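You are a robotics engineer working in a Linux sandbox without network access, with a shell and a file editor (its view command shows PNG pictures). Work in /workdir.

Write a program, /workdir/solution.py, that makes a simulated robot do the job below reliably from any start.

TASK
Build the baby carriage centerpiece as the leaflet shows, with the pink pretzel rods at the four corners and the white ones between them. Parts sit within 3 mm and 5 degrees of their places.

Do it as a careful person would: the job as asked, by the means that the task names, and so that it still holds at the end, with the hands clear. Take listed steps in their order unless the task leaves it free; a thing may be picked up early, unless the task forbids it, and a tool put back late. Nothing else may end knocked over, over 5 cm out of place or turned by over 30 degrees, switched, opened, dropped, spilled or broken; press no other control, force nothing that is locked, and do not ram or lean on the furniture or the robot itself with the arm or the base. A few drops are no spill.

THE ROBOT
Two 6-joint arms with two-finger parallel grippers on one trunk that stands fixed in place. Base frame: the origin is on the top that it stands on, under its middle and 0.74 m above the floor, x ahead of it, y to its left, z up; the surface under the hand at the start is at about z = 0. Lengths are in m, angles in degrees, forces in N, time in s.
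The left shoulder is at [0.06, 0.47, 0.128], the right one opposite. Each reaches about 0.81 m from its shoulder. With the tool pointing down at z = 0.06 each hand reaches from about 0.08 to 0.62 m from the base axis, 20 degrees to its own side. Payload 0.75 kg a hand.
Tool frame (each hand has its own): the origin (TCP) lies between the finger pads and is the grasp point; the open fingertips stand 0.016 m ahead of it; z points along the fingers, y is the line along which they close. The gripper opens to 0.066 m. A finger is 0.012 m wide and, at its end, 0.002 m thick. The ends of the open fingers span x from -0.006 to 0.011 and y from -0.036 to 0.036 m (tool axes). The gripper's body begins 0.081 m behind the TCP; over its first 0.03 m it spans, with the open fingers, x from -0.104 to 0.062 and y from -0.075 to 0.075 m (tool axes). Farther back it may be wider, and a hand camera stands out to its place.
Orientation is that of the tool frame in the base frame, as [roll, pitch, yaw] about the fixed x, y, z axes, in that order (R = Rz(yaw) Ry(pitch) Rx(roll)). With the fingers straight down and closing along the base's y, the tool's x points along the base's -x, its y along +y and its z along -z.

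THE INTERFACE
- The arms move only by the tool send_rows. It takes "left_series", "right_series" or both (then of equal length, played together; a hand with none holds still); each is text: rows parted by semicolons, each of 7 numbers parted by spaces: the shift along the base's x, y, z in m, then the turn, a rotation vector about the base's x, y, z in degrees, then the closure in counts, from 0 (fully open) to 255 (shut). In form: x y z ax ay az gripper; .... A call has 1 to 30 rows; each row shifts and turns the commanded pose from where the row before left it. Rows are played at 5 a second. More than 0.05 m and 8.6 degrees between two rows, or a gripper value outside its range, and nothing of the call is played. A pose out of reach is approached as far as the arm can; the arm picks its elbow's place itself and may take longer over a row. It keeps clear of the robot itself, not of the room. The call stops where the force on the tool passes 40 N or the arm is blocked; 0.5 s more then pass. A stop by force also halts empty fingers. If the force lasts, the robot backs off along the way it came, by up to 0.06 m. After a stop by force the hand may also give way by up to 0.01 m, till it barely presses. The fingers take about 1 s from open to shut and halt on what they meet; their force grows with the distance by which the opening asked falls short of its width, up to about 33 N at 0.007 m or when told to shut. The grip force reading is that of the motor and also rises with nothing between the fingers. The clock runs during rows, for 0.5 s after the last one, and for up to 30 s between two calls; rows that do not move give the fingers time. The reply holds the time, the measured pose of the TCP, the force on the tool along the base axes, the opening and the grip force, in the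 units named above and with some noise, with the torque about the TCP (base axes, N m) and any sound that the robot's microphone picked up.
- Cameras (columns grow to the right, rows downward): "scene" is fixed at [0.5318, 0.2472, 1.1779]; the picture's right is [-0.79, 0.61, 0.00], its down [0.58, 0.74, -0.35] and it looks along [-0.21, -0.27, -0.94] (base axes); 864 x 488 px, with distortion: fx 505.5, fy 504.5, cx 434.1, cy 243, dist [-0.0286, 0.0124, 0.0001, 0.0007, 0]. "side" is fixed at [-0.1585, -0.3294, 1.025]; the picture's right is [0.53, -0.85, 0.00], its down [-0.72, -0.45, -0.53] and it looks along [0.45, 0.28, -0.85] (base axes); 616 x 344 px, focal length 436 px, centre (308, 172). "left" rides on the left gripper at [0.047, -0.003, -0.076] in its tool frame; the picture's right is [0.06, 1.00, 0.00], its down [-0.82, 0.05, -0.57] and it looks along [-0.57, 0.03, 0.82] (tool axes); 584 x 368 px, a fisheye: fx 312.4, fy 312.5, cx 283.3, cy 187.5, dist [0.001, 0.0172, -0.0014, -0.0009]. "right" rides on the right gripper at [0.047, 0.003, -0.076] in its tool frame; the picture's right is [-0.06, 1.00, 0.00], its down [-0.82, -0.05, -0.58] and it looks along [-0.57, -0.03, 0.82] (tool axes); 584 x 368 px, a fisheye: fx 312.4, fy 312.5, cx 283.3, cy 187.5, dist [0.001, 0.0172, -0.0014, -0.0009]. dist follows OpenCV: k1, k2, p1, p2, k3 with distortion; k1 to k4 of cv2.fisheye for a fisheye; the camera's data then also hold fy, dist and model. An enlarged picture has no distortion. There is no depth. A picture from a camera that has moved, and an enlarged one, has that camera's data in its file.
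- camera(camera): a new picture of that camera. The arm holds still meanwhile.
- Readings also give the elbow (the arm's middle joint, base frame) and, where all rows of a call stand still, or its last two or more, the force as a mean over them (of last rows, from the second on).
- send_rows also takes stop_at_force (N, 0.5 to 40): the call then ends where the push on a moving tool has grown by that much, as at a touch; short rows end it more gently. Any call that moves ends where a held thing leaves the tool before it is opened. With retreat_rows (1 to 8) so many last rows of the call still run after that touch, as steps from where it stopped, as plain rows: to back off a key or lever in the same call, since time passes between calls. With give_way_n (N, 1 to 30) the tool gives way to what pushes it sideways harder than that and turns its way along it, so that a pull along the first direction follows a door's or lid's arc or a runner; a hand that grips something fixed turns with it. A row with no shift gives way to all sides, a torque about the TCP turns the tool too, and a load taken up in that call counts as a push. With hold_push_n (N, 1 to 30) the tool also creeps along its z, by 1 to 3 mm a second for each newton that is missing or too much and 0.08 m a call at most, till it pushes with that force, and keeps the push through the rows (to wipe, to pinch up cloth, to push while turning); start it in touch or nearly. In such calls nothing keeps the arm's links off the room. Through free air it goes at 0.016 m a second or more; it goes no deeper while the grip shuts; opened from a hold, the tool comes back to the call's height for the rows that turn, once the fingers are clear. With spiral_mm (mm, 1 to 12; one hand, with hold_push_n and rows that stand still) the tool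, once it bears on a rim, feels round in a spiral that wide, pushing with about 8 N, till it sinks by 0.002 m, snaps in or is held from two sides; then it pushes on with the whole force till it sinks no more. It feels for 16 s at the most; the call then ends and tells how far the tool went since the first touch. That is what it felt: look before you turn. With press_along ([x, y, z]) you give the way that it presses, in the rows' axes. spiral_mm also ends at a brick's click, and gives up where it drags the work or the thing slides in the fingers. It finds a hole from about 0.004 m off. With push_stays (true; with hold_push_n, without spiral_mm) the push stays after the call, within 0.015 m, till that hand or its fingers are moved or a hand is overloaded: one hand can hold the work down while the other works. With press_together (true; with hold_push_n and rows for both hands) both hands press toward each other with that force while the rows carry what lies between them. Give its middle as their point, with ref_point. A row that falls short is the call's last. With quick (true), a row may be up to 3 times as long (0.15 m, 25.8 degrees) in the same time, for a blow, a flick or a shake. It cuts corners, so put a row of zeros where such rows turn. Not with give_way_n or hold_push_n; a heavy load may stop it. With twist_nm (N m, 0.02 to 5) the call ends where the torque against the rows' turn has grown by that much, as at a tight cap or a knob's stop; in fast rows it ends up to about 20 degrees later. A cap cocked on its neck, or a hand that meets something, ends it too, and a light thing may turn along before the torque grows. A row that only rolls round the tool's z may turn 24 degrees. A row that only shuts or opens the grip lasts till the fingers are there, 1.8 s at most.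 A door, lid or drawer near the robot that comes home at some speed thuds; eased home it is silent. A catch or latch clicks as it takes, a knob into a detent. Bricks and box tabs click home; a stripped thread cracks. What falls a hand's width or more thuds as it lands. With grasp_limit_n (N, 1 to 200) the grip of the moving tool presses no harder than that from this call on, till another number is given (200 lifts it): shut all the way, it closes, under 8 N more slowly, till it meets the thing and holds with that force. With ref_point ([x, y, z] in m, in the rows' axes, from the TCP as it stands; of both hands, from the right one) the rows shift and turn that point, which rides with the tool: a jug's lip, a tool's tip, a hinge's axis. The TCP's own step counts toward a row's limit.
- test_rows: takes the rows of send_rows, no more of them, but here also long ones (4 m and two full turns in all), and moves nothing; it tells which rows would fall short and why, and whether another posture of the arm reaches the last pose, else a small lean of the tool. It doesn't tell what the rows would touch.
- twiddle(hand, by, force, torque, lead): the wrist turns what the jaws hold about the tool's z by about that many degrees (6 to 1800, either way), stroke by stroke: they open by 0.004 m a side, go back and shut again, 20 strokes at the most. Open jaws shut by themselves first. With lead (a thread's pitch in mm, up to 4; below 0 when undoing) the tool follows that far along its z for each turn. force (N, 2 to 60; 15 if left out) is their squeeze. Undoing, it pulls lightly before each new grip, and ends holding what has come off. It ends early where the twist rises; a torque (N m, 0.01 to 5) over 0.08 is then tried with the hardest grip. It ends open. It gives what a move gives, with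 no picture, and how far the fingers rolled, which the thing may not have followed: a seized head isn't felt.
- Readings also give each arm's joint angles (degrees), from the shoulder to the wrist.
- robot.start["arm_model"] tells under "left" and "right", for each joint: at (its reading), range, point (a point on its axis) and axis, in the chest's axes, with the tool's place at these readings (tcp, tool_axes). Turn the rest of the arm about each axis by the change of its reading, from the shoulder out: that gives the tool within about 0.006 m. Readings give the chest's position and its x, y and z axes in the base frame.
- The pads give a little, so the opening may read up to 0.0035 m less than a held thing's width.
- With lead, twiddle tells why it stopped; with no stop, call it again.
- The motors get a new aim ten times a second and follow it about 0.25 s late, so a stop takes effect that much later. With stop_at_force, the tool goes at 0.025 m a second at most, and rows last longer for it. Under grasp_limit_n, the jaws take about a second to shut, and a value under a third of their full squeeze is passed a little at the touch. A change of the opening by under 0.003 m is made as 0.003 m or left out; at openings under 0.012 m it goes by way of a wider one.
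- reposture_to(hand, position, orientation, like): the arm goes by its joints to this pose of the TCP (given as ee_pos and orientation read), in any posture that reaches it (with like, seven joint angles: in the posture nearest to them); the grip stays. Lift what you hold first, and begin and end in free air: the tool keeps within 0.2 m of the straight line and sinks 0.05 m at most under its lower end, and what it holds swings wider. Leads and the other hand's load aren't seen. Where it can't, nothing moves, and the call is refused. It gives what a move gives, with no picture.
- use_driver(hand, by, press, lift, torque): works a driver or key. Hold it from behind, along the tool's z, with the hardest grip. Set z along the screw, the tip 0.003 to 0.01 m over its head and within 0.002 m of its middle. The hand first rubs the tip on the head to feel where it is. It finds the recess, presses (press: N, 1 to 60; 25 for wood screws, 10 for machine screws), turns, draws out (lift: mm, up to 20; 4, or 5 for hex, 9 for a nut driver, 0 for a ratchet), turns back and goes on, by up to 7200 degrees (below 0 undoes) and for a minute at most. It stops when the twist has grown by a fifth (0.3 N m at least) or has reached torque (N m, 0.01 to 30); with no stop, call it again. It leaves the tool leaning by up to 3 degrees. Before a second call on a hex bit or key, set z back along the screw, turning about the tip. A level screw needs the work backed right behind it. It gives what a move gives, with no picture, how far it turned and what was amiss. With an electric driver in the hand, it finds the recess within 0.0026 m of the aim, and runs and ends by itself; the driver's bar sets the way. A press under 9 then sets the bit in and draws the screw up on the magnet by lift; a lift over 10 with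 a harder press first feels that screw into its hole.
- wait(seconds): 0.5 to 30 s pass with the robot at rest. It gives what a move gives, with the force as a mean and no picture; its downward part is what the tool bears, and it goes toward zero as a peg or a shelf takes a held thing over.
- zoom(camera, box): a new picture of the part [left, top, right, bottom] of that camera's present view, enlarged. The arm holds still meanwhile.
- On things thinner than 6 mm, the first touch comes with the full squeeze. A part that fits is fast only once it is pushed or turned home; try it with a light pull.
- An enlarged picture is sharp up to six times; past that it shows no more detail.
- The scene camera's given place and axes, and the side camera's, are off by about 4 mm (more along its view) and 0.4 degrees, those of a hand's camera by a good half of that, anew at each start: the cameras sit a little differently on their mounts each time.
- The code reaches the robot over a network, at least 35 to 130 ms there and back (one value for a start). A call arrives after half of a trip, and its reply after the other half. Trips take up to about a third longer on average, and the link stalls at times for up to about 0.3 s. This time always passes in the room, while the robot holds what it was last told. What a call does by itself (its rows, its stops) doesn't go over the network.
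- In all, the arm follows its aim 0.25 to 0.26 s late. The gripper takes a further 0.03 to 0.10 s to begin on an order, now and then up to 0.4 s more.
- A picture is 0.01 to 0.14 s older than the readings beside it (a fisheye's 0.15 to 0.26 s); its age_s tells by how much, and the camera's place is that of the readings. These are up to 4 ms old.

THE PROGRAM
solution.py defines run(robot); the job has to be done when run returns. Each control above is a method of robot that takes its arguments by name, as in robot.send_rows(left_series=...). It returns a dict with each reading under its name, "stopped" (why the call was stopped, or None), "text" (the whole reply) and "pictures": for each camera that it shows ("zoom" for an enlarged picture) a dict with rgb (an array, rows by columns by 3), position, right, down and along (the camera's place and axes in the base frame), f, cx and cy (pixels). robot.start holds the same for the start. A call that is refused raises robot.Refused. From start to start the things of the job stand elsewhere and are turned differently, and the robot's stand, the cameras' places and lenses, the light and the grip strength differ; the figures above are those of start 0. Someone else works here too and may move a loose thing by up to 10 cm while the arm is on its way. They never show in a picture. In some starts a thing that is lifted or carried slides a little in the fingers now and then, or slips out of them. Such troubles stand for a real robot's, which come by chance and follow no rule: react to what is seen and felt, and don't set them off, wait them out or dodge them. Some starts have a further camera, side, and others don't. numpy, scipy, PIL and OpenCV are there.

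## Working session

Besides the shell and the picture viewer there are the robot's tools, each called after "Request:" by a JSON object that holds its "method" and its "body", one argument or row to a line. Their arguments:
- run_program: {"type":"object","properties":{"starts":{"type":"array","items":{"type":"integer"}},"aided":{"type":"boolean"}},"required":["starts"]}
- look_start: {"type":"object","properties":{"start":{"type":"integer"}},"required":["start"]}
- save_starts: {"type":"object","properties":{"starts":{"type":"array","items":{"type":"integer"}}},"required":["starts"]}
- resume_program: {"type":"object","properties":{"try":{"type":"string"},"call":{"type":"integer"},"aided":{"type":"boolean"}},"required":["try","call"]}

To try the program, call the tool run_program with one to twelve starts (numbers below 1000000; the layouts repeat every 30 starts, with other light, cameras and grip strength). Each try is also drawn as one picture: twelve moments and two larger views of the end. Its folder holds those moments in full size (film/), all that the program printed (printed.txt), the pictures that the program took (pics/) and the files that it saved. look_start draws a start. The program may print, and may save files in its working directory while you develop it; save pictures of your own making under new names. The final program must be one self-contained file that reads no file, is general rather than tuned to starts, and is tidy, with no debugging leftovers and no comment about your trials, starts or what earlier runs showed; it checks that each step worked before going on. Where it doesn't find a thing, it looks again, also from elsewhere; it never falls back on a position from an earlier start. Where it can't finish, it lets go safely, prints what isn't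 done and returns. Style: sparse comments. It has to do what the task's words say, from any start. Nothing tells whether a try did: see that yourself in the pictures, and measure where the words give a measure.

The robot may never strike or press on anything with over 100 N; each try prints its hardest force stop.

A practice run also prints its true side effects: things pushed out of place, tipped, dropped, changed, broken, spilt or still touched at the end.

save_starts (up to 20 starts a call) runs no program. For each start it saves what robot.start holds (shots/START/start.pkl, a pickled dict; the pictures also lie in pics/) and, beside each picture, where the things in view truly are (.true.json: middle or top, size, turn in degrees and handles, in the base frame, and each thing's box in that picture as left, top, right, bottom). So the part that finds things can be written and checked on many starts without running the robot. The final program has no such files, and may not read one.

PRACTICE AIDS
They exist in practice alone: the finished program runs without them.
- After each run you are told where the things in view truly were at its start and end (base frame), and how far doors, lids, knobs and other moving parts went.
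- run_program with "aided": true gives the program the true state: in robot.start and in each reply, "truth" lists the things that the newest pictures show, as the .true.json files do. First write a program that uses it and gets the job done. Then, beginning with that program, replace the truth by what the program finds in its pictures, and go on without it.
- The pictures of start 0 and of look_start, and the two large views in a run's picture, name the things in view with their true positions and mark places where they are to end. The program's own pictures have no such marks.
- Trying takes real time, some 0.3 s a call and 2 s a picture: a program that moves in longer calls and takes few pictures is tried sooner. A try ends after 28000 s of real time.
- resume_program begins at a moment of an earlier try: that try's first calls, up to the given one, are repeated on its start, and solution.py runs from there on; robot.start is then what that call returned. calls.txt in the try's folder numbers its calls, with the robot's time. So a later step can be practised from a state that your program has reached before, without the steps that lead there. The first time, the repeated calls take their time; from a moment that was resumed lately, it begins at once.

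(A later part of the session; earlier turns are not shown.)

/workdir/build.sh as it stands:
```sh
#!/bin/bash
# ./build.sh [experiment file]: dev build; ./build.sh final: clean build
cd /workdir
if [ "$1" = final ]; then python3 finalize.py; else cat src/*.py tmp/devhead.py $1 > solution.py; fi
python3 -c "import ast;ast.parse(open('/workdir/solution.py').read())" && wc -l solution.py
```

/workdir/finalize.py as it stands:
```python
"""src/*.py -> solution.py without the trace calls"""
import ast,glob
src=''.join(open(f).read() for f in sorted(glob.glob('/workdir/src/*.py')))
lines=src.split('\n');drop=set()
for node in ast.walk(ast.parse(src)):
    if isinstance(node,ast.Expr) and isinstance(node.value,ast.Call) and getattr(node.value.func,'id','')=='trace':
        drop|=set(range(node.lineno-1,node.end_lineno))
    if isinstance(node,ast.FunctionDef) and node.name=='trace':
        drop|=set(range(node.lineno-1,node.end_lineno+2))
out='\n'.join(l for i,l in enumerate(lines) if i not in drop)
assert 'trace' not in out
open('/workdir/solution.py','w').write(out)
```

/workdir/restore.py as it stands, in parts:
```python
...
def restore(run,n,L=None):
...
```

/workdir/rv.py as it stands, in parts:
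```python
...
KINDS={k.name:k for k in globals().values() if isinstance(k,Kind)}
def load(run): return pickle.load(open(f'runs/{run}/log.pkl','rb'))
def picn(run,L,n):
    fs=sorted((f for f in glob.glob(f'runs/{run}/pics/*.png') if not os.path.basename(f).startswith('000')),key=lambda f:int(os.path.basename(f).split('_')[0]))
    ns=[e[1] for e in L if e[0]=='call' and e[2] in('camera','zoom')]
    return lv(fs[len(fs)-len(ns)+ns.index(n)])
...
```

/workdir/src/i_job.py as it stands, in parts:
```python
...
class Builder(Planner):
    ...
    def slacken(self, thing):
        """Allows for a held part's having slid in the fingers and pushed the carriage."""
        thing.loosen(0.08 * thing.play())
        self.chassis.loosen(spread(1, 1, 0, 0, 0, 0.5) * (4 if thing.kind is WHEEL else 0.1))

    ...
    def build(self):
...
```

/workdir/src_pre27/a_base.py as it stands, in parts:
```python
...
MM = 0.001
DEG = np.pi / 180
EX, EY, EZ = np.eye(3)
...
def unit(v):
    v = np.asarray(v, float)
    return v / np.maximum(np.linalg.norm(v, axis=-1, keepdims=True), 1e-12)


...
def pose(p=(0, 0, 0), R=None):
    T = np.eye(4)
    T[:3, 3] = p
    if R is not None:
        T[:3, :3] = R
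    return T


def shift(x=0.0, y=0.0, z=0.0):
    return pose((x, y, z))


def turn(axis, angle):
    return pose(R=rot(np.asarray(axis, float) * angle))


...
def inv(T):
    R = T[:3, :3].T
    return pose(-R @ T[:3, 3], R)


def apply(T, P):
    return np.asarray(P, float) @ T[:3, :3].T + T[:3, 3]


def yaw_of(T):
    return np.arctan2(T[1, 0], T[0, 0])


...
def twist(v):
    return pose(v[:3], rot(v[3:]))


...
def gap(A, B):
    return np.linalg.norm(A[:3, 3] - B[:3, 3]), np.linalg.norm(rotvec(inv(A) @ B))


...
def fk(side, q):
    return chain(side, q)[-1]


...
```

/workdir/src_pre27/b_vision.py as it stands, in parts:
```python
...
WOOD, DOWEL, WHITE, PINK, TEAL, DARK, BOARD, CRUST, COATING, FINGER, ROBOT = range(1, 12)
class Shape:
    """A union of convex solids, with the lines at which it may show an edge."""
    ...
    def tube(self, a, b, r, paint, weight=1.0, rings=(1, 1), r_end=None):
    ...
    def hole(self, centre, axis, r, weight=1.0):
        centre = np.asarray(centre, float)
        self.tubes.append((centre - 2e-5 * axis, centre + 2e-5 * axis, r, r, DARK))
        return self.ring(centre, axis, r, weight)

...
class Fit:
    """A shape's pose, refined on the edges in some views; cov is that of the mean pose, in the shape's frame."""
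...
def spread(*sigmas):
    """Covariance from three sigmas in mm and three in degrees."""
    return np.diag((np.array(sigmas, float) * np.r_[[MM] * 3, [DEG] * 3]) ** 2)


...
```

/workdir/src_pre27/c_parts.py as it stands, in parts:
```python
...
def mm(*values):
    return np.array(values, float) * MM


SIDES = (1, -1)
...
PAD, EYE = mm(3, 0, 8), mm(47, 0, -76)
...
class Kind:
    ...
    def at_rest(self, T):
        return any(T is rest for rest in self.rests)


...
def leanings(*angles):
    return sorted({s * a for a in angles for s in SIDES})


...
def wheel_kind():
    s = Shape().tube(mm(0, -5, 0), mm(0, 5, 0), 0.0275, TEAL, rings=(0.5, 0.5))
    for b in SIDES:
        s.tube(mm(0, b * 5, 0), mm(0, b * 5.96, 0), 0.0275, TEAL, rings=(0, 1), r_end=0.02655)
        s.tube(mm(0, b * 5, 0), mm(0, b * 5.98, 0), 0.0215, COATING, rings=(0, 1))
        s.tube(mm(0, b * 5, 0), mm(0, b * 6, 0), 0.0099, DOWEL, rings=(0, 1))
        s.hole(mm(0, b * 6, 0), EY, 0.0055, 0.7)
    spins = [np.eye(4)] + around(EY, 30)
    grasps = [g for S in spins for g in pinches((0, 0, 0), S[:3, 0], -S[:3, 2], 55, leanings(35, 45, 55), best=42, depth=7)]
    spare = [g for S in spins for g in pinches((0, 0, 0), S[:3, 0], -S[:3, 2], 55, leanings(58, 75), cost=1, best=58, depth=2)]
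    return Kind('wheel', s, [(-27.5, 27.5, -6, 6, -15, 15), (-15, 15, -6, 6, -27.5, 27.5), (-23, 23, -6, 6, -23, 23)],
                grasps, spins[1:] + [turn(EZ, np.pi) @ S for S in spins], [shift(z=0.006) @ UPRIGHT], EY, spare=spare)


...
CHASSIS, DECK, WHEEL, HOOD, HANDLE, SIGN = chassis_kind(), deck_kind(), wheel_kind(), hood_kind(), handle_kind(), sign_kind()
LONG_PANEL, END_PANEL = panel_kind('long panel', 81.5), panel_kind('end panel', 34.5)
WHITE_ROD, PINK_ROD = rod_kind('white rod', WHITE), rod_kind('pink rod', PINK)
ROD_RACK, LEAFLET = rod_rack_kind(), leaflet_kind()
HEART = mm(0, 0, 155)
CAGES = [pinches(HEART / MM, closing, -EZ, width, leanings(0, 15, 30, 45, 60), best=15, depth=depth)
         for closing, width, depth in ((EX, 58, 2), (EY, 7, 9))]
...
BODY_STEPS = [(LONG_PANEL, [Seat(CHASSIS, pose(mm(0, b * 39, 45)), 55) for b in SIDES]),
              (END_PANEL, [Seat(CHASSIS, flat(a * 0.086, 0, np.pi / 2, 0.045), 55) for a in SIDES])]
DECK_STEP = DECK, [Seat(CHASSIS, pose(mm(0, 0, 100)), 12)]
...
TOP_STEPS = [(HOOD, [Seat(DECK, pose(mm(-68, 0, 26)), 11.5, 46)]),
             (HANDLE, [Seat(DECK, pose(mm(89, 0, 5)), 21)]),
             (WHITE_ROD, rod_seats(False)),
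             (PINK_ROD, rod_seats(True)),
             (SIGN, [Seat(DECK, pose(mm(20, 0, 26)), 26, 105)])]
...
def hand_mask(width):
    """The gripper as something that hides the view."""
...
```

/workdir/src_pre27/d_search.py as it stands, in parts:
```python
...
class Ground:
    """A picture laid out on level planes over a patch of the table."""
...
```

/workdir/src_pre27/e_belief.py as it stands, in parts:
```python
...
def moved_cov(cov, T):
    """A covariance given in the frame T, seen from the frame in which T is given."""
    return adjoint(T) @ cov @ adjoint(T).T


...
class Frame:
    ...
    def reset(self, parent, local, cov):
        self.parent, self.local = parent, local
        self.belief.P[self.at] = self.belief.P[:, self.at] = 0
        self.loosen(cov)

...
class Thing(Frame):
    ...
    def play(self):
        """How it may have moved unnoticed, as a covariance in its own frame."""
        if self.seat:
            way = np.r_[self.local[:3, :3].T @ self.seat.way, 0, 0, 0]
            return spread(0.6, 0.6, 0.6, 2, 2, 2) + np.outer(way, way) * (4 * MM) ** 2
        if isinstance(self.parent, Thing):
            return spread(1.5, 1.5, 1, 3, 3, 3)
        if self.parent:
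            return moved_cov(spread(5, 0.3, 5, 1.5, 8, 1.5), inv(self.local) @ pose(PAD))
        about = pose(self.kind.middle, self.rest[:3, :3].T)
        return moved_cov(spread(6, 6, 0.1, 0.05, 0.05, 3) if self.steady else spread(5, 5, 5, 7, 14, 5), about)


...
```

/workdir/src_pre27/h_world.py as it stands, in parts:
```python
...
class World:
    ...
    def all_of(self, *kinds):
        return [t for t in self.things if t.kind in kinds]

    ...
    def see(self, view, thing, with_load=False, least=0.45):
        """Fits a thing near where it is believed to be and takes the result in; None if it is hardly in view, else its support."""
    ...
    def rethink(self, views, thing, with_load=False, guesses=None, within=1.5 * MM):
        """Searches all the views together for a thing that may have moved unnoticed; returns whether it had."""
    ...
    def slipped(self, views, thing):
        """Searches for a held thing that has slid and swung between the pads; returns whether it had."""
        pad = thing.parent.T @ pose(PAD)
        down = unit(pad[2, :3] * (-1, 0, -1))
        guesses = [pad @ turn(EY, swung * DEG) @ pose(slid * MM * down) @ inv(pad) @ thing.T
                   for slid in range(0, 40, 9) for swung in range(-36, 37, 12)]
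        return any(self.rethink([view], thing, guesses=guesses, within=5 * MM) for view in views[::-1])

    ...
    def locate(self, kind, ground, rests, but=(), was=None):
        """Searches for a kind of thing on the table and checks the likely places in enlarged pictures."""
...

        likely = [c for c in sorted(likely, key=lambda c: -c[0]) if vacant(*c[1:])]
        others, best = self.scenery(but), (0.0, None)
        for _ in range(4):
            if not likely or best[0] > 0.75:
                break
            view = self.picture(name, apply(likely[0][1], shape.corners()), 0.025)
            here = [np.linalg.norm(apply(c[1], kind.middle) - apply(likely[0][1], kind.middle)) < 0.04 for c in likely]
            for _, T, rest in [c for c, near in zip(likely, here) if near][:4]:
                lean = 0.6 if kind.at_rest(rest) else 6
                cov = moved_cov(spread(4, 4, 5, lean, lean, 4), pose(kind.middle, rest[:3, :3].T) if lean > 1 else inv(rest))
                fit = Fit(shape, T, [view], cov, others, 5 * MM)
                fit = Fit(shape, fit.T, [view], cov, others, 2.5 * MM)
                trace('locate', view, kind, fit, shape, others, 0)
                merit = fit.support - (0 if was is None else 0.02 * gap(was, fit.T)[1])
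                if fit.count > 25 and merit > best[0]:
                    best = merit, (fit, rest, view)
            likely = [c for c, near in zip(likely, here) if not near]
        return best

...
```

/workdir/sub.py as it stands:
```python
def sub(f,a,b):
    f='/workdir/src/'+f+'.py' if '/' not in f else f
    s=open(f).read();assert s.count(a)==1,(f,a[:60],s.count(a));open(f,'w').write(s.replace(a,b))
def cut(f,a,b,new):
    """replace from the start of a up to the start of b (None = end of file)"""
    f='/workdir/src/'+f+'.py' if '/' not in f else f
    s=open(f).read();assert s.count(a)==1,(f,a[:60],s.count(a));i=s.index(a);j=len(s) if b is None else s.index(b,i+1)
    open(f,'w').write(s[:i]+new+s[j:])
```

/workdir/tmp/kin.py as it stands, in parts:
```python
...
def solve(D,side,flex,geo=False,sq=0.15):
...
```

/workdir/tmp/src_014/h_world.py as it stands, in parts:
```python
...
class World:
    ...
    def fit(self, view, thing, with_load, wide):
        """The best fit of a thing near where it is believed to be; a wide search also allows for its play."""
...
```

View /workdir/tmp/a.png

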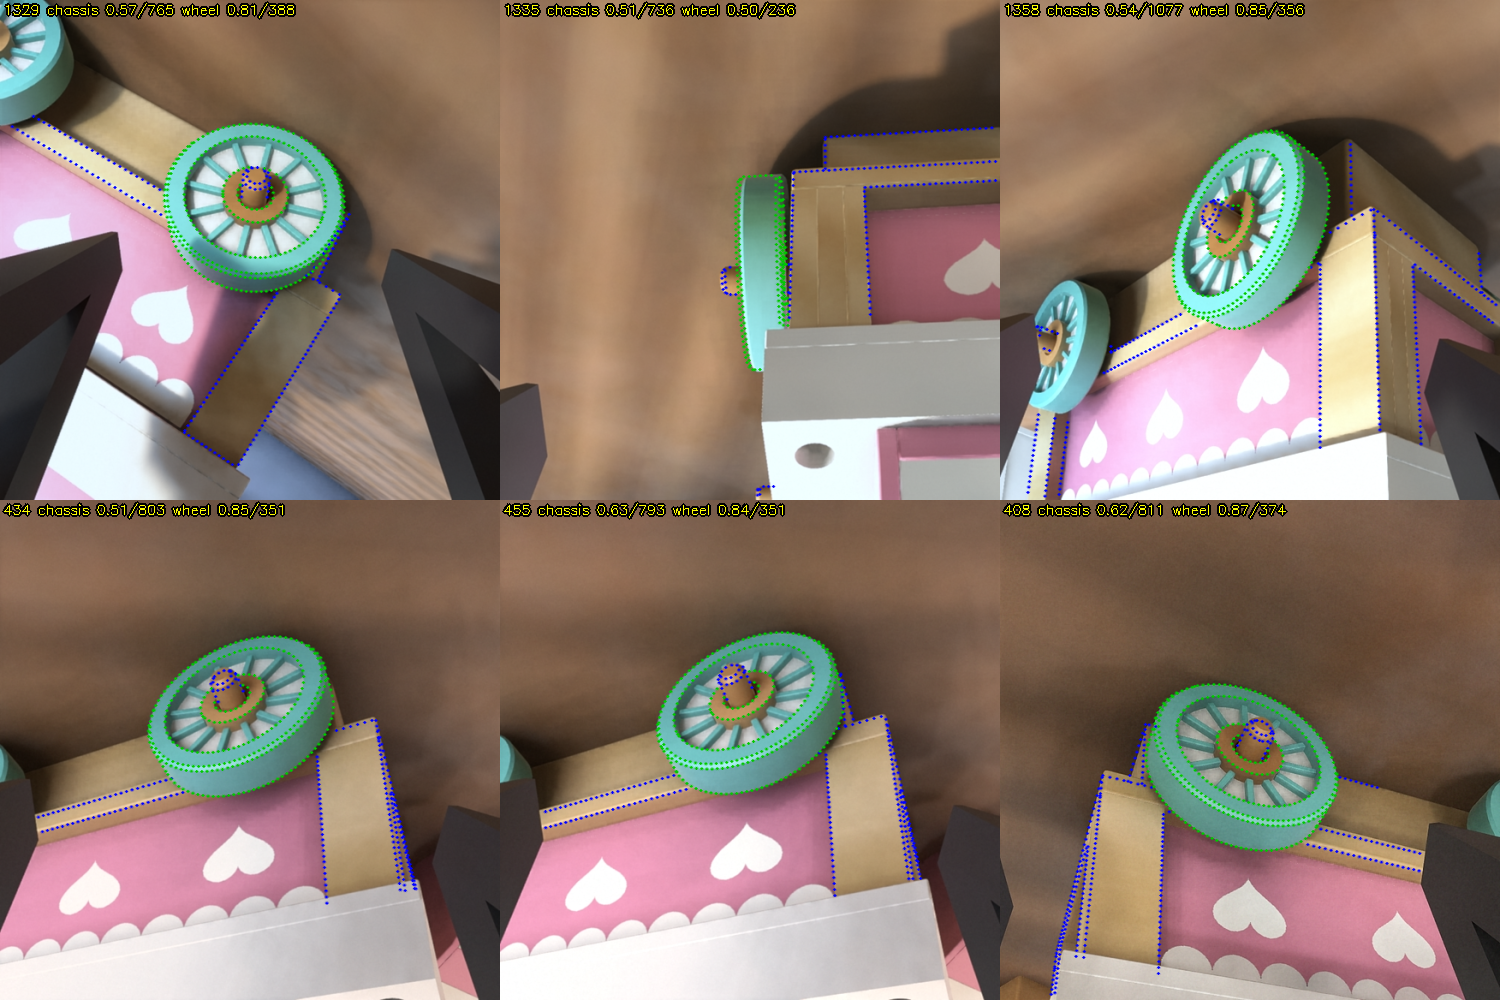

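```bash
cd /workdir && cat > tmp/t83.py <<'EOF'
from rv import *
import re
# single-view depth error of seated wheels against the chassis in the same view
rows=[]
for run in sys.argv[1:]:
    L=load(run);F=[e for e in L if e[0]=='fit'];o=[]
    for a,b in zip(F,F[1:]):
        c,w=a[2],b[2]
        if a[1]!=b[1] or c['kind']!='chassis' or w['kind']!='wheel' or c['cam'] not in('left','right') or w['support']<.7 or c['support']<.55 or w['count']<200 or c['count']<500: continue
        if min(np.linalg.norm(fk(s,x[0]+x[1])[:3,3]-w['T'][:3,3]) for s,x in w['arms'].items())<.035: continue
        C=[X for nm,X in w['things'] if nm=='chassis'][0].astype(float)
        W=w['prior']@twist(np.linalg.solve(w['info']+np.linalg.inv(spread(30,30,30,20,1,20)),w['pull']))
        p=(inv(C)@W)[:3,3];nom=np.r_[np.sign(p[:2])*(.056,.0564),.0287];eye=apply(inv(C),w['camT'][:3,3])
        if np.linalg.norm(p-nom)>.009: continue
        ray=unit(eye-nom);d=np.linalg.norm(eye-nom);ax=np.array([0,np.sign(p[1]),0])
        # split the error into a part along the ray and a part along the axle
        (along,out),*_=np.linalg.lstsq(np.c_[ray,ax],p-nom,rcond=None)
        if abs(ray@ax)<.85: o.append((along/d*100,out/MM,d/MM,ray@ax,np.linalg.norm(p-nom-along*ray-out*ax)/MM))
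    if o: o=np.array(o);rows.append(o);print(run[4:],len(o),'depth % mean/sd',o[:,0].mean().round(2),o[:,0].std().round(2),'out',np.median(o[:,1]).round(1),flush=True)
o=np.concatenate(rows);print(len(o),np.median(o,0).round(2),o.std(0).round(2))
for lo,hi in((0,170),(170,230),(230,290),(290,600)):
    s=o[(o[:,2]>=lo)&(o[:,2]<hi)]
    if len(s): print(lo,len(s),np.median(s[:,0]).round(2),s[:,0].std().round(2))
EOF
./py tmp/t83.py $(ls runs | grep -E '^02[67]_start'); sed -n '/^class Fit/,/^def /p' src/b_vision.py
```

```text
start120 8 depth % mean/sd 1.88 0.65 out -0.7
start121 9 depth % mean/sd 1.35 0.4 out -0.9
start122 18 depth % mean/sd 1.59 0.39 out -0.6
start123 16 depth % mean/sd 1.67 0.35 out -0.3
start125 11 depth % mean/sd 1.32 0.41 out -0.1
start127 9 depth % mean/sd 1.38 0.56 out -0.5
start128 7 depth % mean/sd 1.84 0.24 out -0.6
start130 9 depth % mean/sd 1.63 0.61 out -1.0
start131 28 depth % mean/sd 2.83 0.61 out -0.5
start132 6 depth % mean/sd 1.57 0.14 out -1.1
start135 12 depth % mean/sd 1.39 0.58 out -0.2
start138 26 depth % mean/sd 1.82 0.72 out -0.8
start124 8 depth % mean/sd 1.69 0.29 out -0.7
start126 22 depth % mean/sd 1.84 0.83 out 0.1
start129 12 depth % mean/sd 1.56 0.54 out -0.7
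start133 13 depth % mean/sd 1.73 0.53 out -0.6
start134 11 depth % mean/sd 1.97 0.39 out -0.7
start136 11 depth % mean/sd 1.61 0.64 out -0.9
start137 17 depth % mean/sd 2.04 0.6 out -0.7
start139 8 depth % mean/sd 2.0 0.32 out -0.9
start150 11 depth % mean/sd 1.48 0.41 out -0.6
start157 16 depth % mean/sd 2.16 0.66 out -0.8
start160 17 depth % mean/sd 2.07 0.67 out -0.4
start168 16 depth % mean/sd 2.45 0.8 out -0.4
321 [  1.85  -0.59 205.14   0.59   0.26] [ 0.71  1.16 83.73  0.2   0.31]
0 131 2.04 0.68
170 50 2.19 0.81
230 41 1.7 0.63
290 99 1.47 0.45
class Fit:
    """A shape's pose, refined on the edges in some views; cov is that of the mean pose, in the shape's frame."""

    def __init__(self, shape, T, views, cov, others=(), reach=2 * MM, mean=None):
        self.T, mean = T, T if mean is None else mean
        prior = np.linalg.inv(cov)
        self.support, self.count = 0.0, 0
        for stage, part in enumerate((1.0, 0.45, 0.2, 0.0, 0.0)):
            if stage in (0, 2, 4):
                self.edges = [e for e in (Edges(shape, self.T, v, others) for v in views) if len(e.P) > 3]
            if not self.edges:
                return
            found = []
            for e in self.edges:
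                e.place(self.T)
                scale = e.view.f / np.median(e.depth)
                px = np.clip(max(part * reach, 0.5 * MM) * scale, 2.5, 40)
                found.append((*e.peaks(px * 1.3, 1.0 if px < 12 else 2.0), np.full(len(e.P), px), e.view.f / e.depth))
            offset, merit, px, scale = (np.concatenate(x) for x in zip(*found))
            J, weight = (np.concatenate([getattr(e, k) for e in self.edges]) for k in ('J', 'weight'))
            x, drift = np.zeros(6), untwist(inv(mean) @ self.T)
            for width in (0.6, 0.45, 0.35, 0.28, 0.28):
                sigma = (px * width)[:, None]
                vote = merit * np.exp(-0.5 * ((offset - (J @ x)[:, None]) / sigma) ** 2)
                total = vote.sum(1)
                trust, seen = weight * total / (total + 0.25), (vote * offset).sum(1) / (total + 1e-9)
                w = trust / (sigma[:, 0] ** 2 * 4)
                x = np.linalg.solve(J.T @ (J * w[:, None]) + prior, J.T @ (w * seen) - prior @ drift)
            self.T = self.T @ twist(x)
        hit = (merit * np.exp(-0.5 * ((offset - (J @ x)[:, None]) / np.maximum(1.2, 0.2 * MM * scale[:, None])) ** 2)).max(1)
        weight = weight * (1 - 0.75 * np.concatenate([sample(e.view.glare, e.uv) for e in self.edges]))
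        self.count, self.support = len(J), float(hit @ weight / weight.sum())
        # Neighbouring points share their errors, so all of them count as a few dozen only.
        w = trust / (0.4 ** 2 + (0.00012 * scale) ** 2) * 30 / (trust.sum() + 120)
        self.info = J.T @ (J * w[:, None])
        self.pull = J.T @ (w * (seen + J @ drift))


def spread(*sigmas):
```

```bash
cd /workdir; cat > tmp/t84.py <<'EOF'
from rv import *
def wheel(R,ch,Ri,Rh,hole,t=6):
    s = Shape().tube(mm(0, -t+1, 0), mm(0, t-1, 0), R*MM, TEAL, rings=(0.5, 0.5))
    for b in SIDES:
        s.tube(mm(0, b * (t-1), 0), mm(0, b * (t-.04), 0), R*MM, TEAL, rings=(0, 1), r_end=(R-ch)*MM)
        s.tube(mm(0, b * (t-1), 0), mm(0, b * (t-.02), 0), Ri*MM, COATING, rings=(0, 1))
        s.tube(mm(0, b * (t-1), 0), mm(0, b * t, 0), Rh*MM, DOWEL, rings=(0, 1))
        s.hole(mm(0, b * t, 0), EY, hole*MM, 0.7)
    return s
cases=[]
for run in sys.argv[1:]:
    L=load(run);F=[e for e in L if e[0]=='fit'];k=0
    for a,b in zip(F,F[1:]):
        c,w=a[2],b[2]
        if a[1]!=b[1] or c['kind']!='chassis' or w['kind']!='wheel' or c['cam'] not in('left','right') or w['support']<.7 or c['support']<.6 or w['count']<200 or c['count']<500: continue
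        if min(np.linalg.norm(fk(s,x[0]+x[1])[:3,3]-w['T'][:3,3]) for s,x in w['arms'].items())<.035: continue
        C=[X for nm,X in w['things'] if nm=='chassis'][0].astype(float);p=(inv(C)@w['T'])[:3,3];nom=np.r_[np.sign(p[:2])*(.056,.056),.0286];eye=apply(inv(C),w['camT'][:3,3])
        if np.linalg.norm(p-nom)>.006 or abs(unit(eye-nom)[1])>.85 or k>4: continue
        try: v=picn(run,L,b[1])
        except Exception: continue
        v.T=w['camT'];k+=1
        oth=[(KINDS[nm].shape,T.astype(float)) for j,(nm,T) in enumerate(w['things']) if j!=w['idx']]+[(hand_mask(x[2]),fk(s,x[0]+x[1])) for s,x in w['arms'].items()]
        cases.append((v,w['T'],oth,C,nom,eye))
print(len(cases))
for par in [(27.5,.95,21.5,9.9,5.5),(28,1,22,10,5.5),(28,1,21.9,10.1,5.6),(28,1,22,10,5.5,6.2),(28,1,21.5,10,5.5),(28,.6,22,10,5.5)]:
    S=wheel(*par);o=[]
    for v,T,oth,C,nom,eye in cases:
        f=Fit(S,T,[v],spread(8,8,8,4,.5,4),oth,1.5*MM);p=(inv(C)@f.T)[:3,3];ray=unit(eye-nom);ax=np.array([0,np.sign(p[1]),0])
        (al,out),*_=np.linalg.lstsq(np.c_[ray,ax],p-nom,rcond=None);o.append((al/np.linalg.norm(eye-nom)*100,out/MM,f.support))
    print(par,np.median(o,0).round(3),np.std(o,0).round(2),flush=True)
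EOF
cat > tmp/t85.py <<'EOF'
from rv import *
# single-view depth error of other seated parts against their base in the same view
R={}
seats={k.name:[s for kk,ss in BODY_STEPS+[DECK_STEP]+TOP_STEPS if kk.name[-3:]==k.name[-3:] for s in ss] for k in(DECK,HOOD,HANDLE,WHITE_ROD,PINK_ROD,SIGN,LONG_PANEL,END_PANEL)}
for run in sys.argv[1:]:
    L=load(run);F=[e for e in L if e[0]=='fit']
    for a,b in zip(F,F[1:]):
        c,w=a[2],b[2]
        if a[1]!=b[1] or w['kind'] not in seats or w['cam'] not in('left','right') or w['support']<.7 or c['support']<.6 or w['count']<150 or c['count']<150: continue
        K=KINDS[w['kind']];base=seats[w['kind']][0].base.name
        if c['kind']!=base: continue
        m=apply(w['T'],K.middle)
        if min(np.linalg.norm(fk(s,x[0]+x[1])[:3,3]-apply(w['T'],K.grasps[0].T[:3,3])) for s,x in w['arms'].items())<.035: continue
        C=[X for nm,X in w['things'] if nm==base][0].astype(float)
        W=w['prior']@twist(np.linalg.solve(w['info']+np.linalg.inv(spread(30,30,30,20,20,20)),w['pull']))
        p=apply(inv(C)@W,K.middle);nom=min((apply(s.T,K.middle) for s in seats[w['kind']]),key=lambda q:np.linalg.norm(q-p));eye=apply(inv(C),w['camT'][:3,3])
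        if np.linalg.norm(p-nom)<.012: R.setdefault(w['kind'],[]).append((p-nom)@unit(eye-nom)/np.linalg.norm(eye-nom)*100)
for k,o in R.items(): print(k,len(o),np.median(o).round(2),np.std(o).round(2))
EOF
(./py tmp/t85.py $(ls runs | grep -E '^02[67]_start') > tmp/o0.txt 2>&1 &); ./py tmp/t84.py 027_start{124,126,129,133,137,157,160,168}; sleep 3; cat tmp/o0.txt
```

```text
40
(27.5, 0.95, 21.5, 9.9, 5.5) [ 2.02 -0.42  0.84] [0.66 0.73 0.03]
(28, 1, 22, 10, 5.5) [ 0.46 -0.36  0.84] [0.63 0.74 0.03]
(28, 1, 21.9, 10.1, 5.6) [ 0.51 -0.36  0.84] [0.63 0.74 0.03]
(28, 1, 22, 10, 5.5, 6.2) [ 0.07 -0.5   0.83] [0.67 0.75 0.04]
(28, 1, 21.5, 10, 5.5) [ 0.65 -0.32  0.78] [0.65 0.73 0.03]
(28, 0.6, 22, 10, 5.5) [ 0.06 -0.36  0.82] [0.68 0.77 0.02]
long panel 45 -0.15 1.36
deck 210 -0.08 0.36
hood 46 -0.22 0.73
sign 152 -0.11 0.81
handle 24 -0.39 0.53
```

```bash
cd /workdir && awk '$1>=696 && $1<=730' runs/027_start160/trace.txt | cut -c1-130 | grep -v vantage | tail -22;  ./py rv.py 027_start160 646 657 658 659 660 664 s=500 c=3
```

```text
708 1296s watch [0.87 0.98 0.86 0.95 0.91] [0. 0. 0. 0. 0.] [29.3  0.8] 0.94 [-0.39  0.1  -0.17]
709 1298s TROUBLE the handle is not seen in the fingers
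709 1298s plan handle right 0.0 [89.  0.  5.] tilt 60.83
712 1302s rethink handle 2 0.35 0.46 [ 8.96 -2.46 -2.72 -1.96 -5.28 -7.31]
712 1302s rethink handle 1 0.2 0.42 [ 38.2   39.31 -12.97  21.5  -23.63 -13.76]
712 1302s rethink handle 1 0.47 0.47 [ 0.3  -0.57 -0.1  -0.51 -0.24 -0.36]
712 1302s watch [0.84 0.9 ] [0.47 0.  ] [36.62  1.55] 0.6 [-1.06  0.35 -0.3 ]
715 1306s rethink handle 2 0.31 0.37 [ 3.37 -2.52 -0.54 -1.57 -5.57 -1.6 ]
715 1306s rethink handle 1 0.2 0.46 [ 19.26  15.87 -10.96   4.39 -10.1   -9.16]
715 1306s rethink handle 1 0.37 0.38 [ 0.2  -0.19 -0.52 -0.04  0.32 -1.79]
716 1306s rethink handle 1 0.15 0.32 [ 5.93  4.6  -0.75  4.08 -5.41 -4.66]
717 1306s rethink handle 1 0.36 0.55 [ 3.43  4.97 -0.22  5.17 -3.21 -2.75]
717 1306s JUMPED
720 1320s rethink handle 1 0.2 0.37 [-8.59 -5.98 -3.78 -6.31  5.8   3.68]
720 1320s watch [0.92 0.95 0.85 0.97 0.86] [0. 0. 0. 1. 0.] [30.28  7.91] 0.93 [ 5.   -2.86 -2.73]
724 1324s rethink handle 2 0.18 0.3 [ 1.62  1.23 -4.05 -0.36  0.12 -6.35]
724 1324s rethink handle 1 0.19 0.42 [ 30.78  32.62 -17.18  15.83 -19.67 -10.06]
724 1324s rethink handle 1 0.17 0.39 [-7.44 -4.62  0.32 -4.54  7.66  3.09]
725 1324s rethink handle 1 0.23 0.32 [ 5.26  4.7  -5.8   2.15 -3.56 -6.32]
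726 1324s rethink handle 1 0.53 0.57 [-3.63  1.14  0.91  1.5   3.47  2.33]
728 1333s rethink handle 1 0.09 0.16 [12.27  2.73  3.36 -1.36 -2.91 -1.16]
728 1333s watch [0.87 0.93 0.88 0.9  0.87] [0.   0.   0.   0.53 0.  ] [25.28  1.05] 0.91 [-0.01  0.04 -0.04]
```

View /workdir/tmp/a.png

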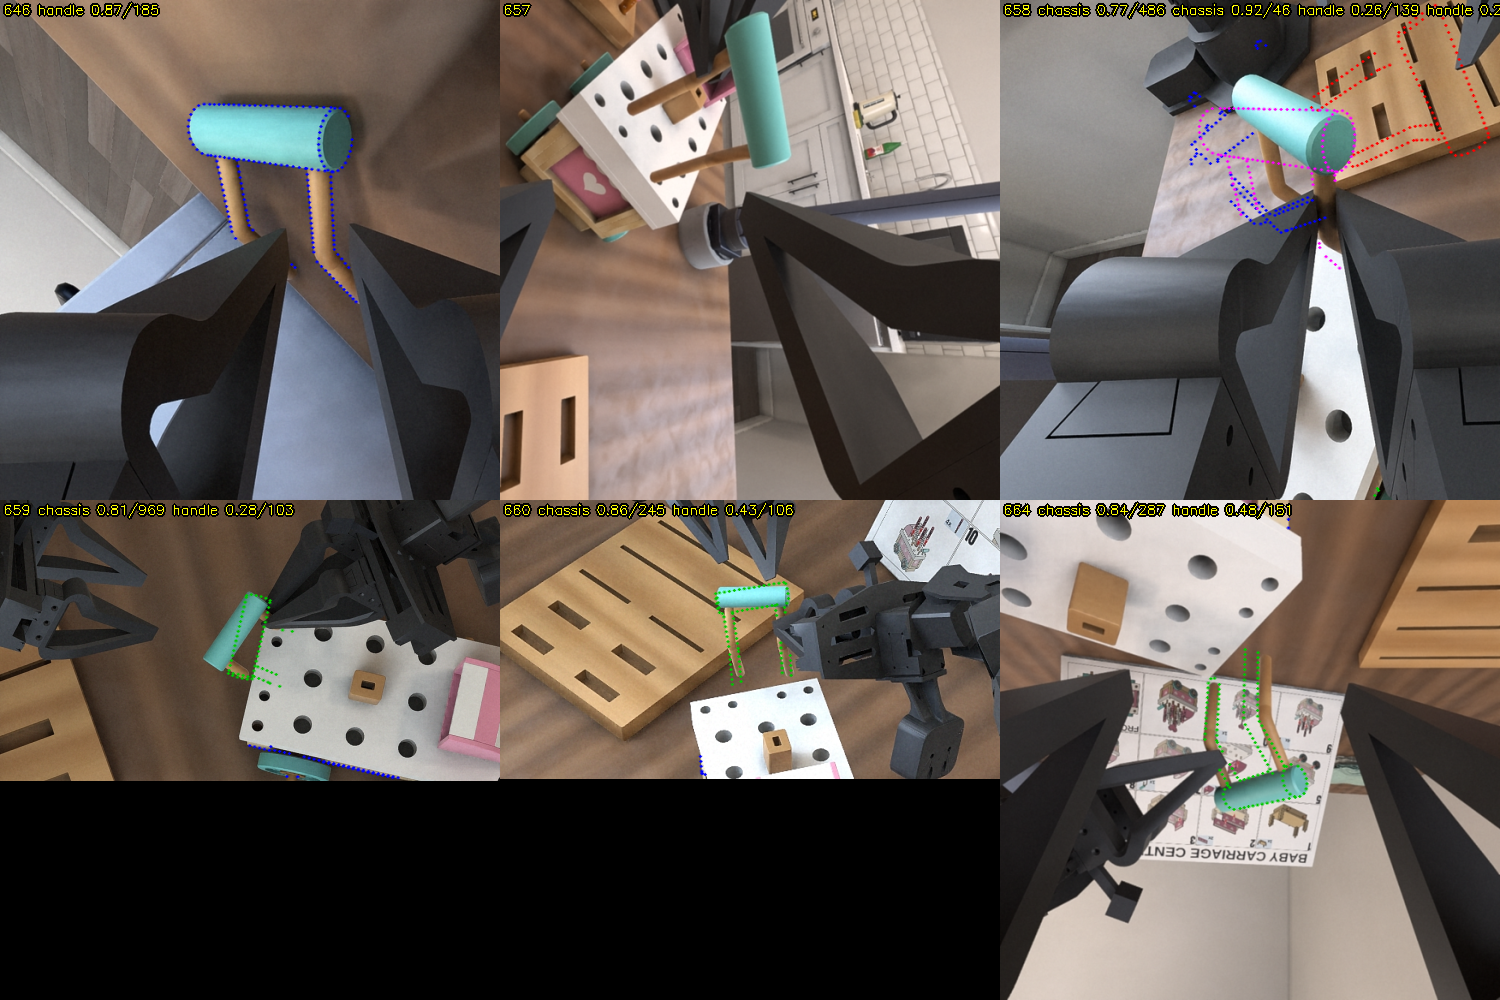

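```bash
cd /workdir && cat > tmp/e1.py <<'EOF'
from sub import *
sub('c_parts','''    s = Shape().tube(mm(0, -5, 0), mm(0, 5, 0), 0.0275, TEAL, rings=(0.5, 0.5))
    for b in SIDES:
        s.tube(mm(0, b * 5, 0), mm(0, b * 5.96, 0), 0.0275, TEAL, rings=(0, 1), r_end=0.02655)
        s.tube(mm(0, b * 5, 0), mm(0, b * 5.98, 0), 0.0215, COATING, rings=(0, 1))
        s.tube(mm(0, b * 5, 0), mm(0, b * 6, 0), 0.0099, DOWEL, rings=(0, 1))
''','''    s = Shape().tube(mm(0, -5, 0), mm(0, 5, 0), 0.028, TEAL, rings=(0.5, 0.5))
    for b in SIDES:
        s.tube(mm(0, b * 5, 0), mm(0, b * 5.96, 0), 0.028, TEAL, rings=(0, 1), r_end=0.0272)
        s.tube(mm(0, b * 5, 0), mm(0, b * 5.98, 0), 0.022, COATING, rings=(0, 1))
        s.tube(mm(0, b * 5, 0), mm(0, b * 6, 0), 0.01, DOWEL, rings=(0, 1))
''')
sub('c_parts',"-S[:3, 2], 55, leanings(35, 45, 55), best=42, depth=7)]","-S[:3, 2], 56, leanings(35, 45, 55), best=42, depth=6)]")
sub('c_parts',"-S[:3, 2], 55, leanings(58, 75)","-S[:3, 2], 56, leanings(58, 75)")
sub('c_parts',"[(-27.5, 27.5, -6, 6, -15, 15), (-15, 15, -6, 6, -27.5, 27.5),","[(-28, 28, -6, 6, -15, 15), (-15, 15, -6, 6, -28, 28),")
sub('e_belief','''        if self.parent:
            return moved_cov(spread(5, 0.3, 5, 1.5, 8, 1.5), inv(self.local) @ pose(PAD))
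''','''        if self.parent:
            # Held by one round leg, the handle can also roll.
            roll = 12 if self.kind is HANDLE and self.parent.width < 0.01 else 1.5
            return moved_cov(spread(5, 0.3, 5, roll, 8, roll), inv(self.local) @ pose(PAD))
''')
sub('h_world','''            for _, T, rest in [c for c, near in zip(likely, here) if near][:4]:
                lean''','''            guesses = [c[1:] for c, near in zip(likely, here) if near][:4]
            if kind is HOOD:
                # In glare it looks the same on its open face as on its floor, which is the likelier.
                guesses += [(T @ HOOD_SWAP, other) for T, rest in guesses if kind.at_rest(rest) for other in kind.rests if other is not rest]
            for T, rest in guesses:
                lean''')
sub('h_world','''                merit = fit.support - (0 if was is None else 0.02 * gap(was, fit.T)[1])
''','''                merit = fit.support - (0 if was is None else 0.02 * gap(was, fit.T)[1]) - 0.1 * (kind is HOOD and T[2, 2] < 0.5)
''')
sub('c_parts','''HEART = mm(0, 0, 155)
''','''HOOD_SWAP = shift(x=0.03) @ turn(unit((-1, 0, 1)), np.pi) @ shift(x=-0.03)
HEART = mm(0, 0, 155)
''')
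EOF
./py tmp/e1.py; cat > tmp/t86.py <<'EOF'
from restore import *
import dev
G=Builder.build.__globals__
def say(what,*a):
    if what in('rethink','JUMPED'): print('  ',what,*[np.round(x,2) if not isinstance(x,str) else x for x in a])
    if what=='locate': print('   locate',round(a[2].support,2),'upright' if a[2].T[2,2]>.5 else 'tumbled',np.round(apply(a[2].T,HOOD.middle),3),round(yaw_of(a[2].T)/DEG))
G['trace']=say
def setup(run,n,L):
    w=restore(run,n,L);f=[e[2] for e in L if e[0] in('fit','locate') and e[1]<=n][-1]
    for s,a in f['arms'].items(): x=w.arms[s];x.q,x.offset,x.width,x.camera.local=a
    return w
run='027_start160';L=load(run);w=setup(run,658,L);h=w.all_of(HANDLE)[0];arm=w.arms['right']
f=[e[2] for e in L if e[0]=='fit' and e[1]==658 and e[2]['kind']=='handle'][0]
h.seat=None;h.home=False;h.reset(arm,inv(arm.T)@f['prior'],spread(1,1,1,1,2,1));arm.held=h
for a in w.arms.values(): w.belief.P[a.at,a.at]*=.02;w.belief.P[a.camera.at,a.camera.at]*=.05
w.slacken(h)
vs=[picn(run,L,n) for n in(657,658)]
for v,n in zip(vs,('left','right')): v.name=n
print([w.see(v,h) for v in vs]);print(w.rethink(vs,h) or w.slipped(vs,h));print([w.see(v,h) for v in vs])
# the hood
print(np.round(HOOD.rests[1]@HOOD_SWAP,3))
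run='027_start134';L=load(run);w=setup(run,45,L)
f=[e[2] for e in L if e[0]=='locate' and e[1]==45][0]
w.things=[t for t in w.things if t.kind is not HOOD]
v=picn(run,L,44);v.name='right';v.T=w.cameras['right'].T
z=picn(run,L,45);z.name='right';z.T=f['camT'];w.picture=lambda *a:z
m,(fit,rest,_)=w.locate(HOOD,Ground(v,np.array([.14,-.62]),np.array([.64,-.2])),HOOD.rests);print(m,fit.T.round(2),yaw_of(fit.T)/DEG)
EOF
./py tmp/t86.py
```

```text
[0.8097568013613238, 0.8860386175536039]
   rethink handle 2 0.79 0.8 [ 0.22  0.99 -0.09  0.42 -0.16 -0.1 ]
   rethink handle 1 0.89 0.89 [ 0.28  0.17 -0.12  0.06 -0.23 -0.02]
   rethink handle 1 0.82 0.81 [-0.32  0.89  0.14  0.19  0.16 -0.06]
False
[0.8158651929812232, 0.848564500869782]
[[-1.   -0.    0.    0.03]
 [ 0.   -1.    0.   -0.  ]
 [-0.    0.    1.    0.  ]
 [ 0.    0.    0.    1.  ]]Traceback (most recent call last):
  File "/workdir/tmp/t86.py", line 22, in <module>
    run='027_start134';L=load(run);w=setup(run,45,L)
                                     ~~~~~^^^^^^^^^^
  File "/workdir/tmp/t86.py", line 9, in setup
    w=restore(run,n,L);f=[e[2] for e in L if e[0] in('fit','locate') and e[1]<=n][-1]
  File "/workdir/restore.py", line 4, in restore
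    L=L or load(run);f=[e[2] for e in L if e[0]=='fit' and e[1]<=n][-1]
                       ~~~~~~~~~~~~~~~~~~~~~~~~~~~~~~~~~~~~~~~~~~~~^^^^
IndexError: list index out of range
```

```bash
cd /workdir && sed -i 's/w=restore(run,n,L);f=/w=restore(run,max(n,58),L);f=/' tmp/t86.py && ./py tmp/t86.py | tail -16; grep -n "def gap" -A4 src/a_base.py
```

```text
False
[0.8158651929812232, 0.848564500869782]
[[-1.   -0.    0.    0.03]
 [ 0.   -1.    0.   -0.  ]
 [-0.    0.    1.    0.  ]
 [ 0.    0.    0.    1.  ]]
   locate 0.0 upright [ 0.47 -0.35  0.03] -54
   locate 0.0 tumbled [ 0.47 -0.35  0.03] -38
   locate 0.56 tumbled [ 0.31 -0.23  0.03] -93
   locate 0.21 tumbled [ 0.29 -0.24  0.03] -119
   locate 0.67 upright [ 0.31 -0.22  0.03] -51
   locate 0.16 upright [ 0.29 -0.25  0.03] -127
0.6666959766906068 [[ 0.63  0.77 -0.03  0.31]
 [-0.77  0.63  0.04 -0.23]
 [ 0.05 -0.    1.   -0.  ]
 [ 0.    0.    0.    1.  ]] -50.63766716714301
90:def gap(A, B):
91-    return np.linalg.norm(A[:3, 3] - B[:3, 3]), np.linalg.norm(rotvec(inv(A) @ B))
92-
93-
94-def blend(A, B, s):
```

```bash
cd /workdir; p(){ echo "== $1"; awk -v a=$2 -v b=$3 '$1>=a && $1<=b' runs/027_start$1/trace.txt | grep -v -E "vantage|rethink" | cut -c1-135; }; p 137 884 900; p 168 255 275; p 126 60 150 | grep -v "close in"
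```

```text
== 137
884 1451s inspect pink rod True [ 0.37  0.06  0.44 -0.05 -0.26 -0.17] 0.46 0.27 doubt 0.13
884 1451s plan pink rod right 0.89 [ 58. -34.   6.] tilt 30.0
889 1462s close in pink rod 0.64 [-12.57  -5.39 -38.4   -1.75   4.23   1.08]
891 1464s close in pink rod 0.69 [ -0.59   0.4  -22.33  -0.16   0.14   0.04]
896 1473s TROUBLE the right arm is held up
896 1473s plan pink rod right 0.89 [ 58. -34.   6.] tilt 30.0
== 168
256 352s close in deck 0.87 [  0.64  -0.87 -23.11  -0.11   0.01  -0.2 ]
262 362s gripped deck 21.7 [ 0.58  0.42 -0.58 -0.13  0.07 -0.09]
263 364s lifted 21.7
268 380s watch [0.49 0.  ] [0.86 0.84] [19.89  1.2 ] 0.64 [ 0.03 -1.16 -0.2 ]
271 387s TROUBLE the right arm is held up
271 387s plan deck right 0.21 [  0.   0. 100.] tilt 15.02
275 392s watch [0.7 0. ] [0.89 0.83] [23.45  1.55] 0.54 [ 0.13 -0.02  0.21]
== 126
60 94s gripped long panel 2.8 [-0.51 -0.04 -0.49 -0.04 -0.06  0.13]
61 97s lifted 2.8
67 114s watch [0.79 0.9 ] [0.89 0.69] [71.14  3.22] 0.35 [ 0.2   0.68 -0.21]
71 118s watch [0.8  0.89] [0.91 0.69] [63.86  0.98] 0.26 [ 0.15 -0.09  0.15]
75 121s watch [0.8 0.9] [0.91 0.7 ] [56.34  1.27] 0.22 [-0.1   0.19  0.08]
79 125s watch [0.8  0.89] [0.91 0.69] [59.14  1.03] 0.2 [0.07 0.09 0.08]
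82 128s watch [0.78 0.88] [0.91 0.71] [55.62  2.76] 0.24 [-0.05 -4.57  0.48]
82 128s peck 0 [0. 0. 0.] 0.62
86 132s watch [0.8  0.84] [0.92 0.7 ] [57.29  1.42] 0.21 [-0.01  0.18 -0.02]
89 134s watch [0.8  0.86] [0.89 0.73] [49.29  1.33] 0.23 [-0.14  0.03 -0.16]
89 134s peck 1 [-1.23 -0.11  0.  ] -5.71
92 137s watch [0.81 0.85] [0.89 0.73] [38.58  0.89] 0.22 [-0.2  -0.22 -0.21]
95 141s watch [0.76 0.85] [0.91 0.7 ] [0.61 1.28] 0.34 [ 0.08 -0.15  0.26]
99 146s JUMPED
99 146s inspect long panel True [ 4.31  0.1   0.95 -0.1   0.23 -0.2 ] 4.52 0.32 doubt 0.44
102 150s inspect long panel True [ 4.03 -0.23  0.44  0.34 -0.02  0.02] 4.06 0.34 doubt 0.32
102 150s touch up long panel 0.0 0.47 4.04
102 150s plan long panel left 0.0 [  0. -39.  45.] tilt 0.0
113 167s gripped long panel 2.8 [ 0.03  0.26 -0.48 -0.09  0.05  0.07]
114 170s lifted 2.8
117 174s watch [0.78 0.89] [0.89 0.69] [69.61  5.14] 0.3 [-0.4   0.16 -0.12]
121 178s watch [0.79 0.84] [0.91 0.71] [62.59  1.33] 0.2 [-0.33  0.09  0.1 ]
125 181s watch [0.8  0.88] [0.89 0.7 ] [57.59  0.81] 0.18 [-0.2  -0.04 -0.04]
128 184s watch [0.81 0.84] [0.9  0.71] [46.5   0.44] 0.22 [-0.34 -0.11 -0.13]
128 184s peck 0 [0. 0. 0.] -8.5
131 186s watch [0.83 0.86] [0.89 0.73] [35.29  0.74] 0.21 [-0.02  0.09 -0.17]
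134 191s watch [0.76 0.87] [0.89 0.69] [0.54 1.03] 0.37 [ 0.17 -0.1   0.2 ]
138 195s inspect long panel True [ 2.32  0.5   0.46  0.08 -0.12  0.16] 2.36 0.22 doubt 0.36
146 219s inspect long panel True [ 3.18  0.56  0.39  0.26 -0.03 -0.02] 3.22 0.27 doubt 0.51
146 219s touch up long panel 0.0 0.44 3.23
146 219s plan long panel left 0.0 [  0. -39.  45.] tilt 0.0
```

```bash
cd /workdir && ./build.sh tmp/x_job.py && timeout 300 ./py tmp/fake.py 3 2>&1 | cut -c1-400
```

```text
2595 solution.py
3 62s <l chas 0.24,-0.00,-135> ll0.0 ll0.3 el0.0 el0.1 dr0.1 <l deck 0.28,-0.00,-99> wl0.6 wl0.9 <r deck 0.26,-0.03,9> wl1.2 wl2.1 <r deck 0.18,-0.03,27> hr1.0 hr1.1 wr0.1 wr0.1 wr0.1 wr0.1 pr0.1 pr0.2 pr0.4 pr0.8 sr0.3 parked
```

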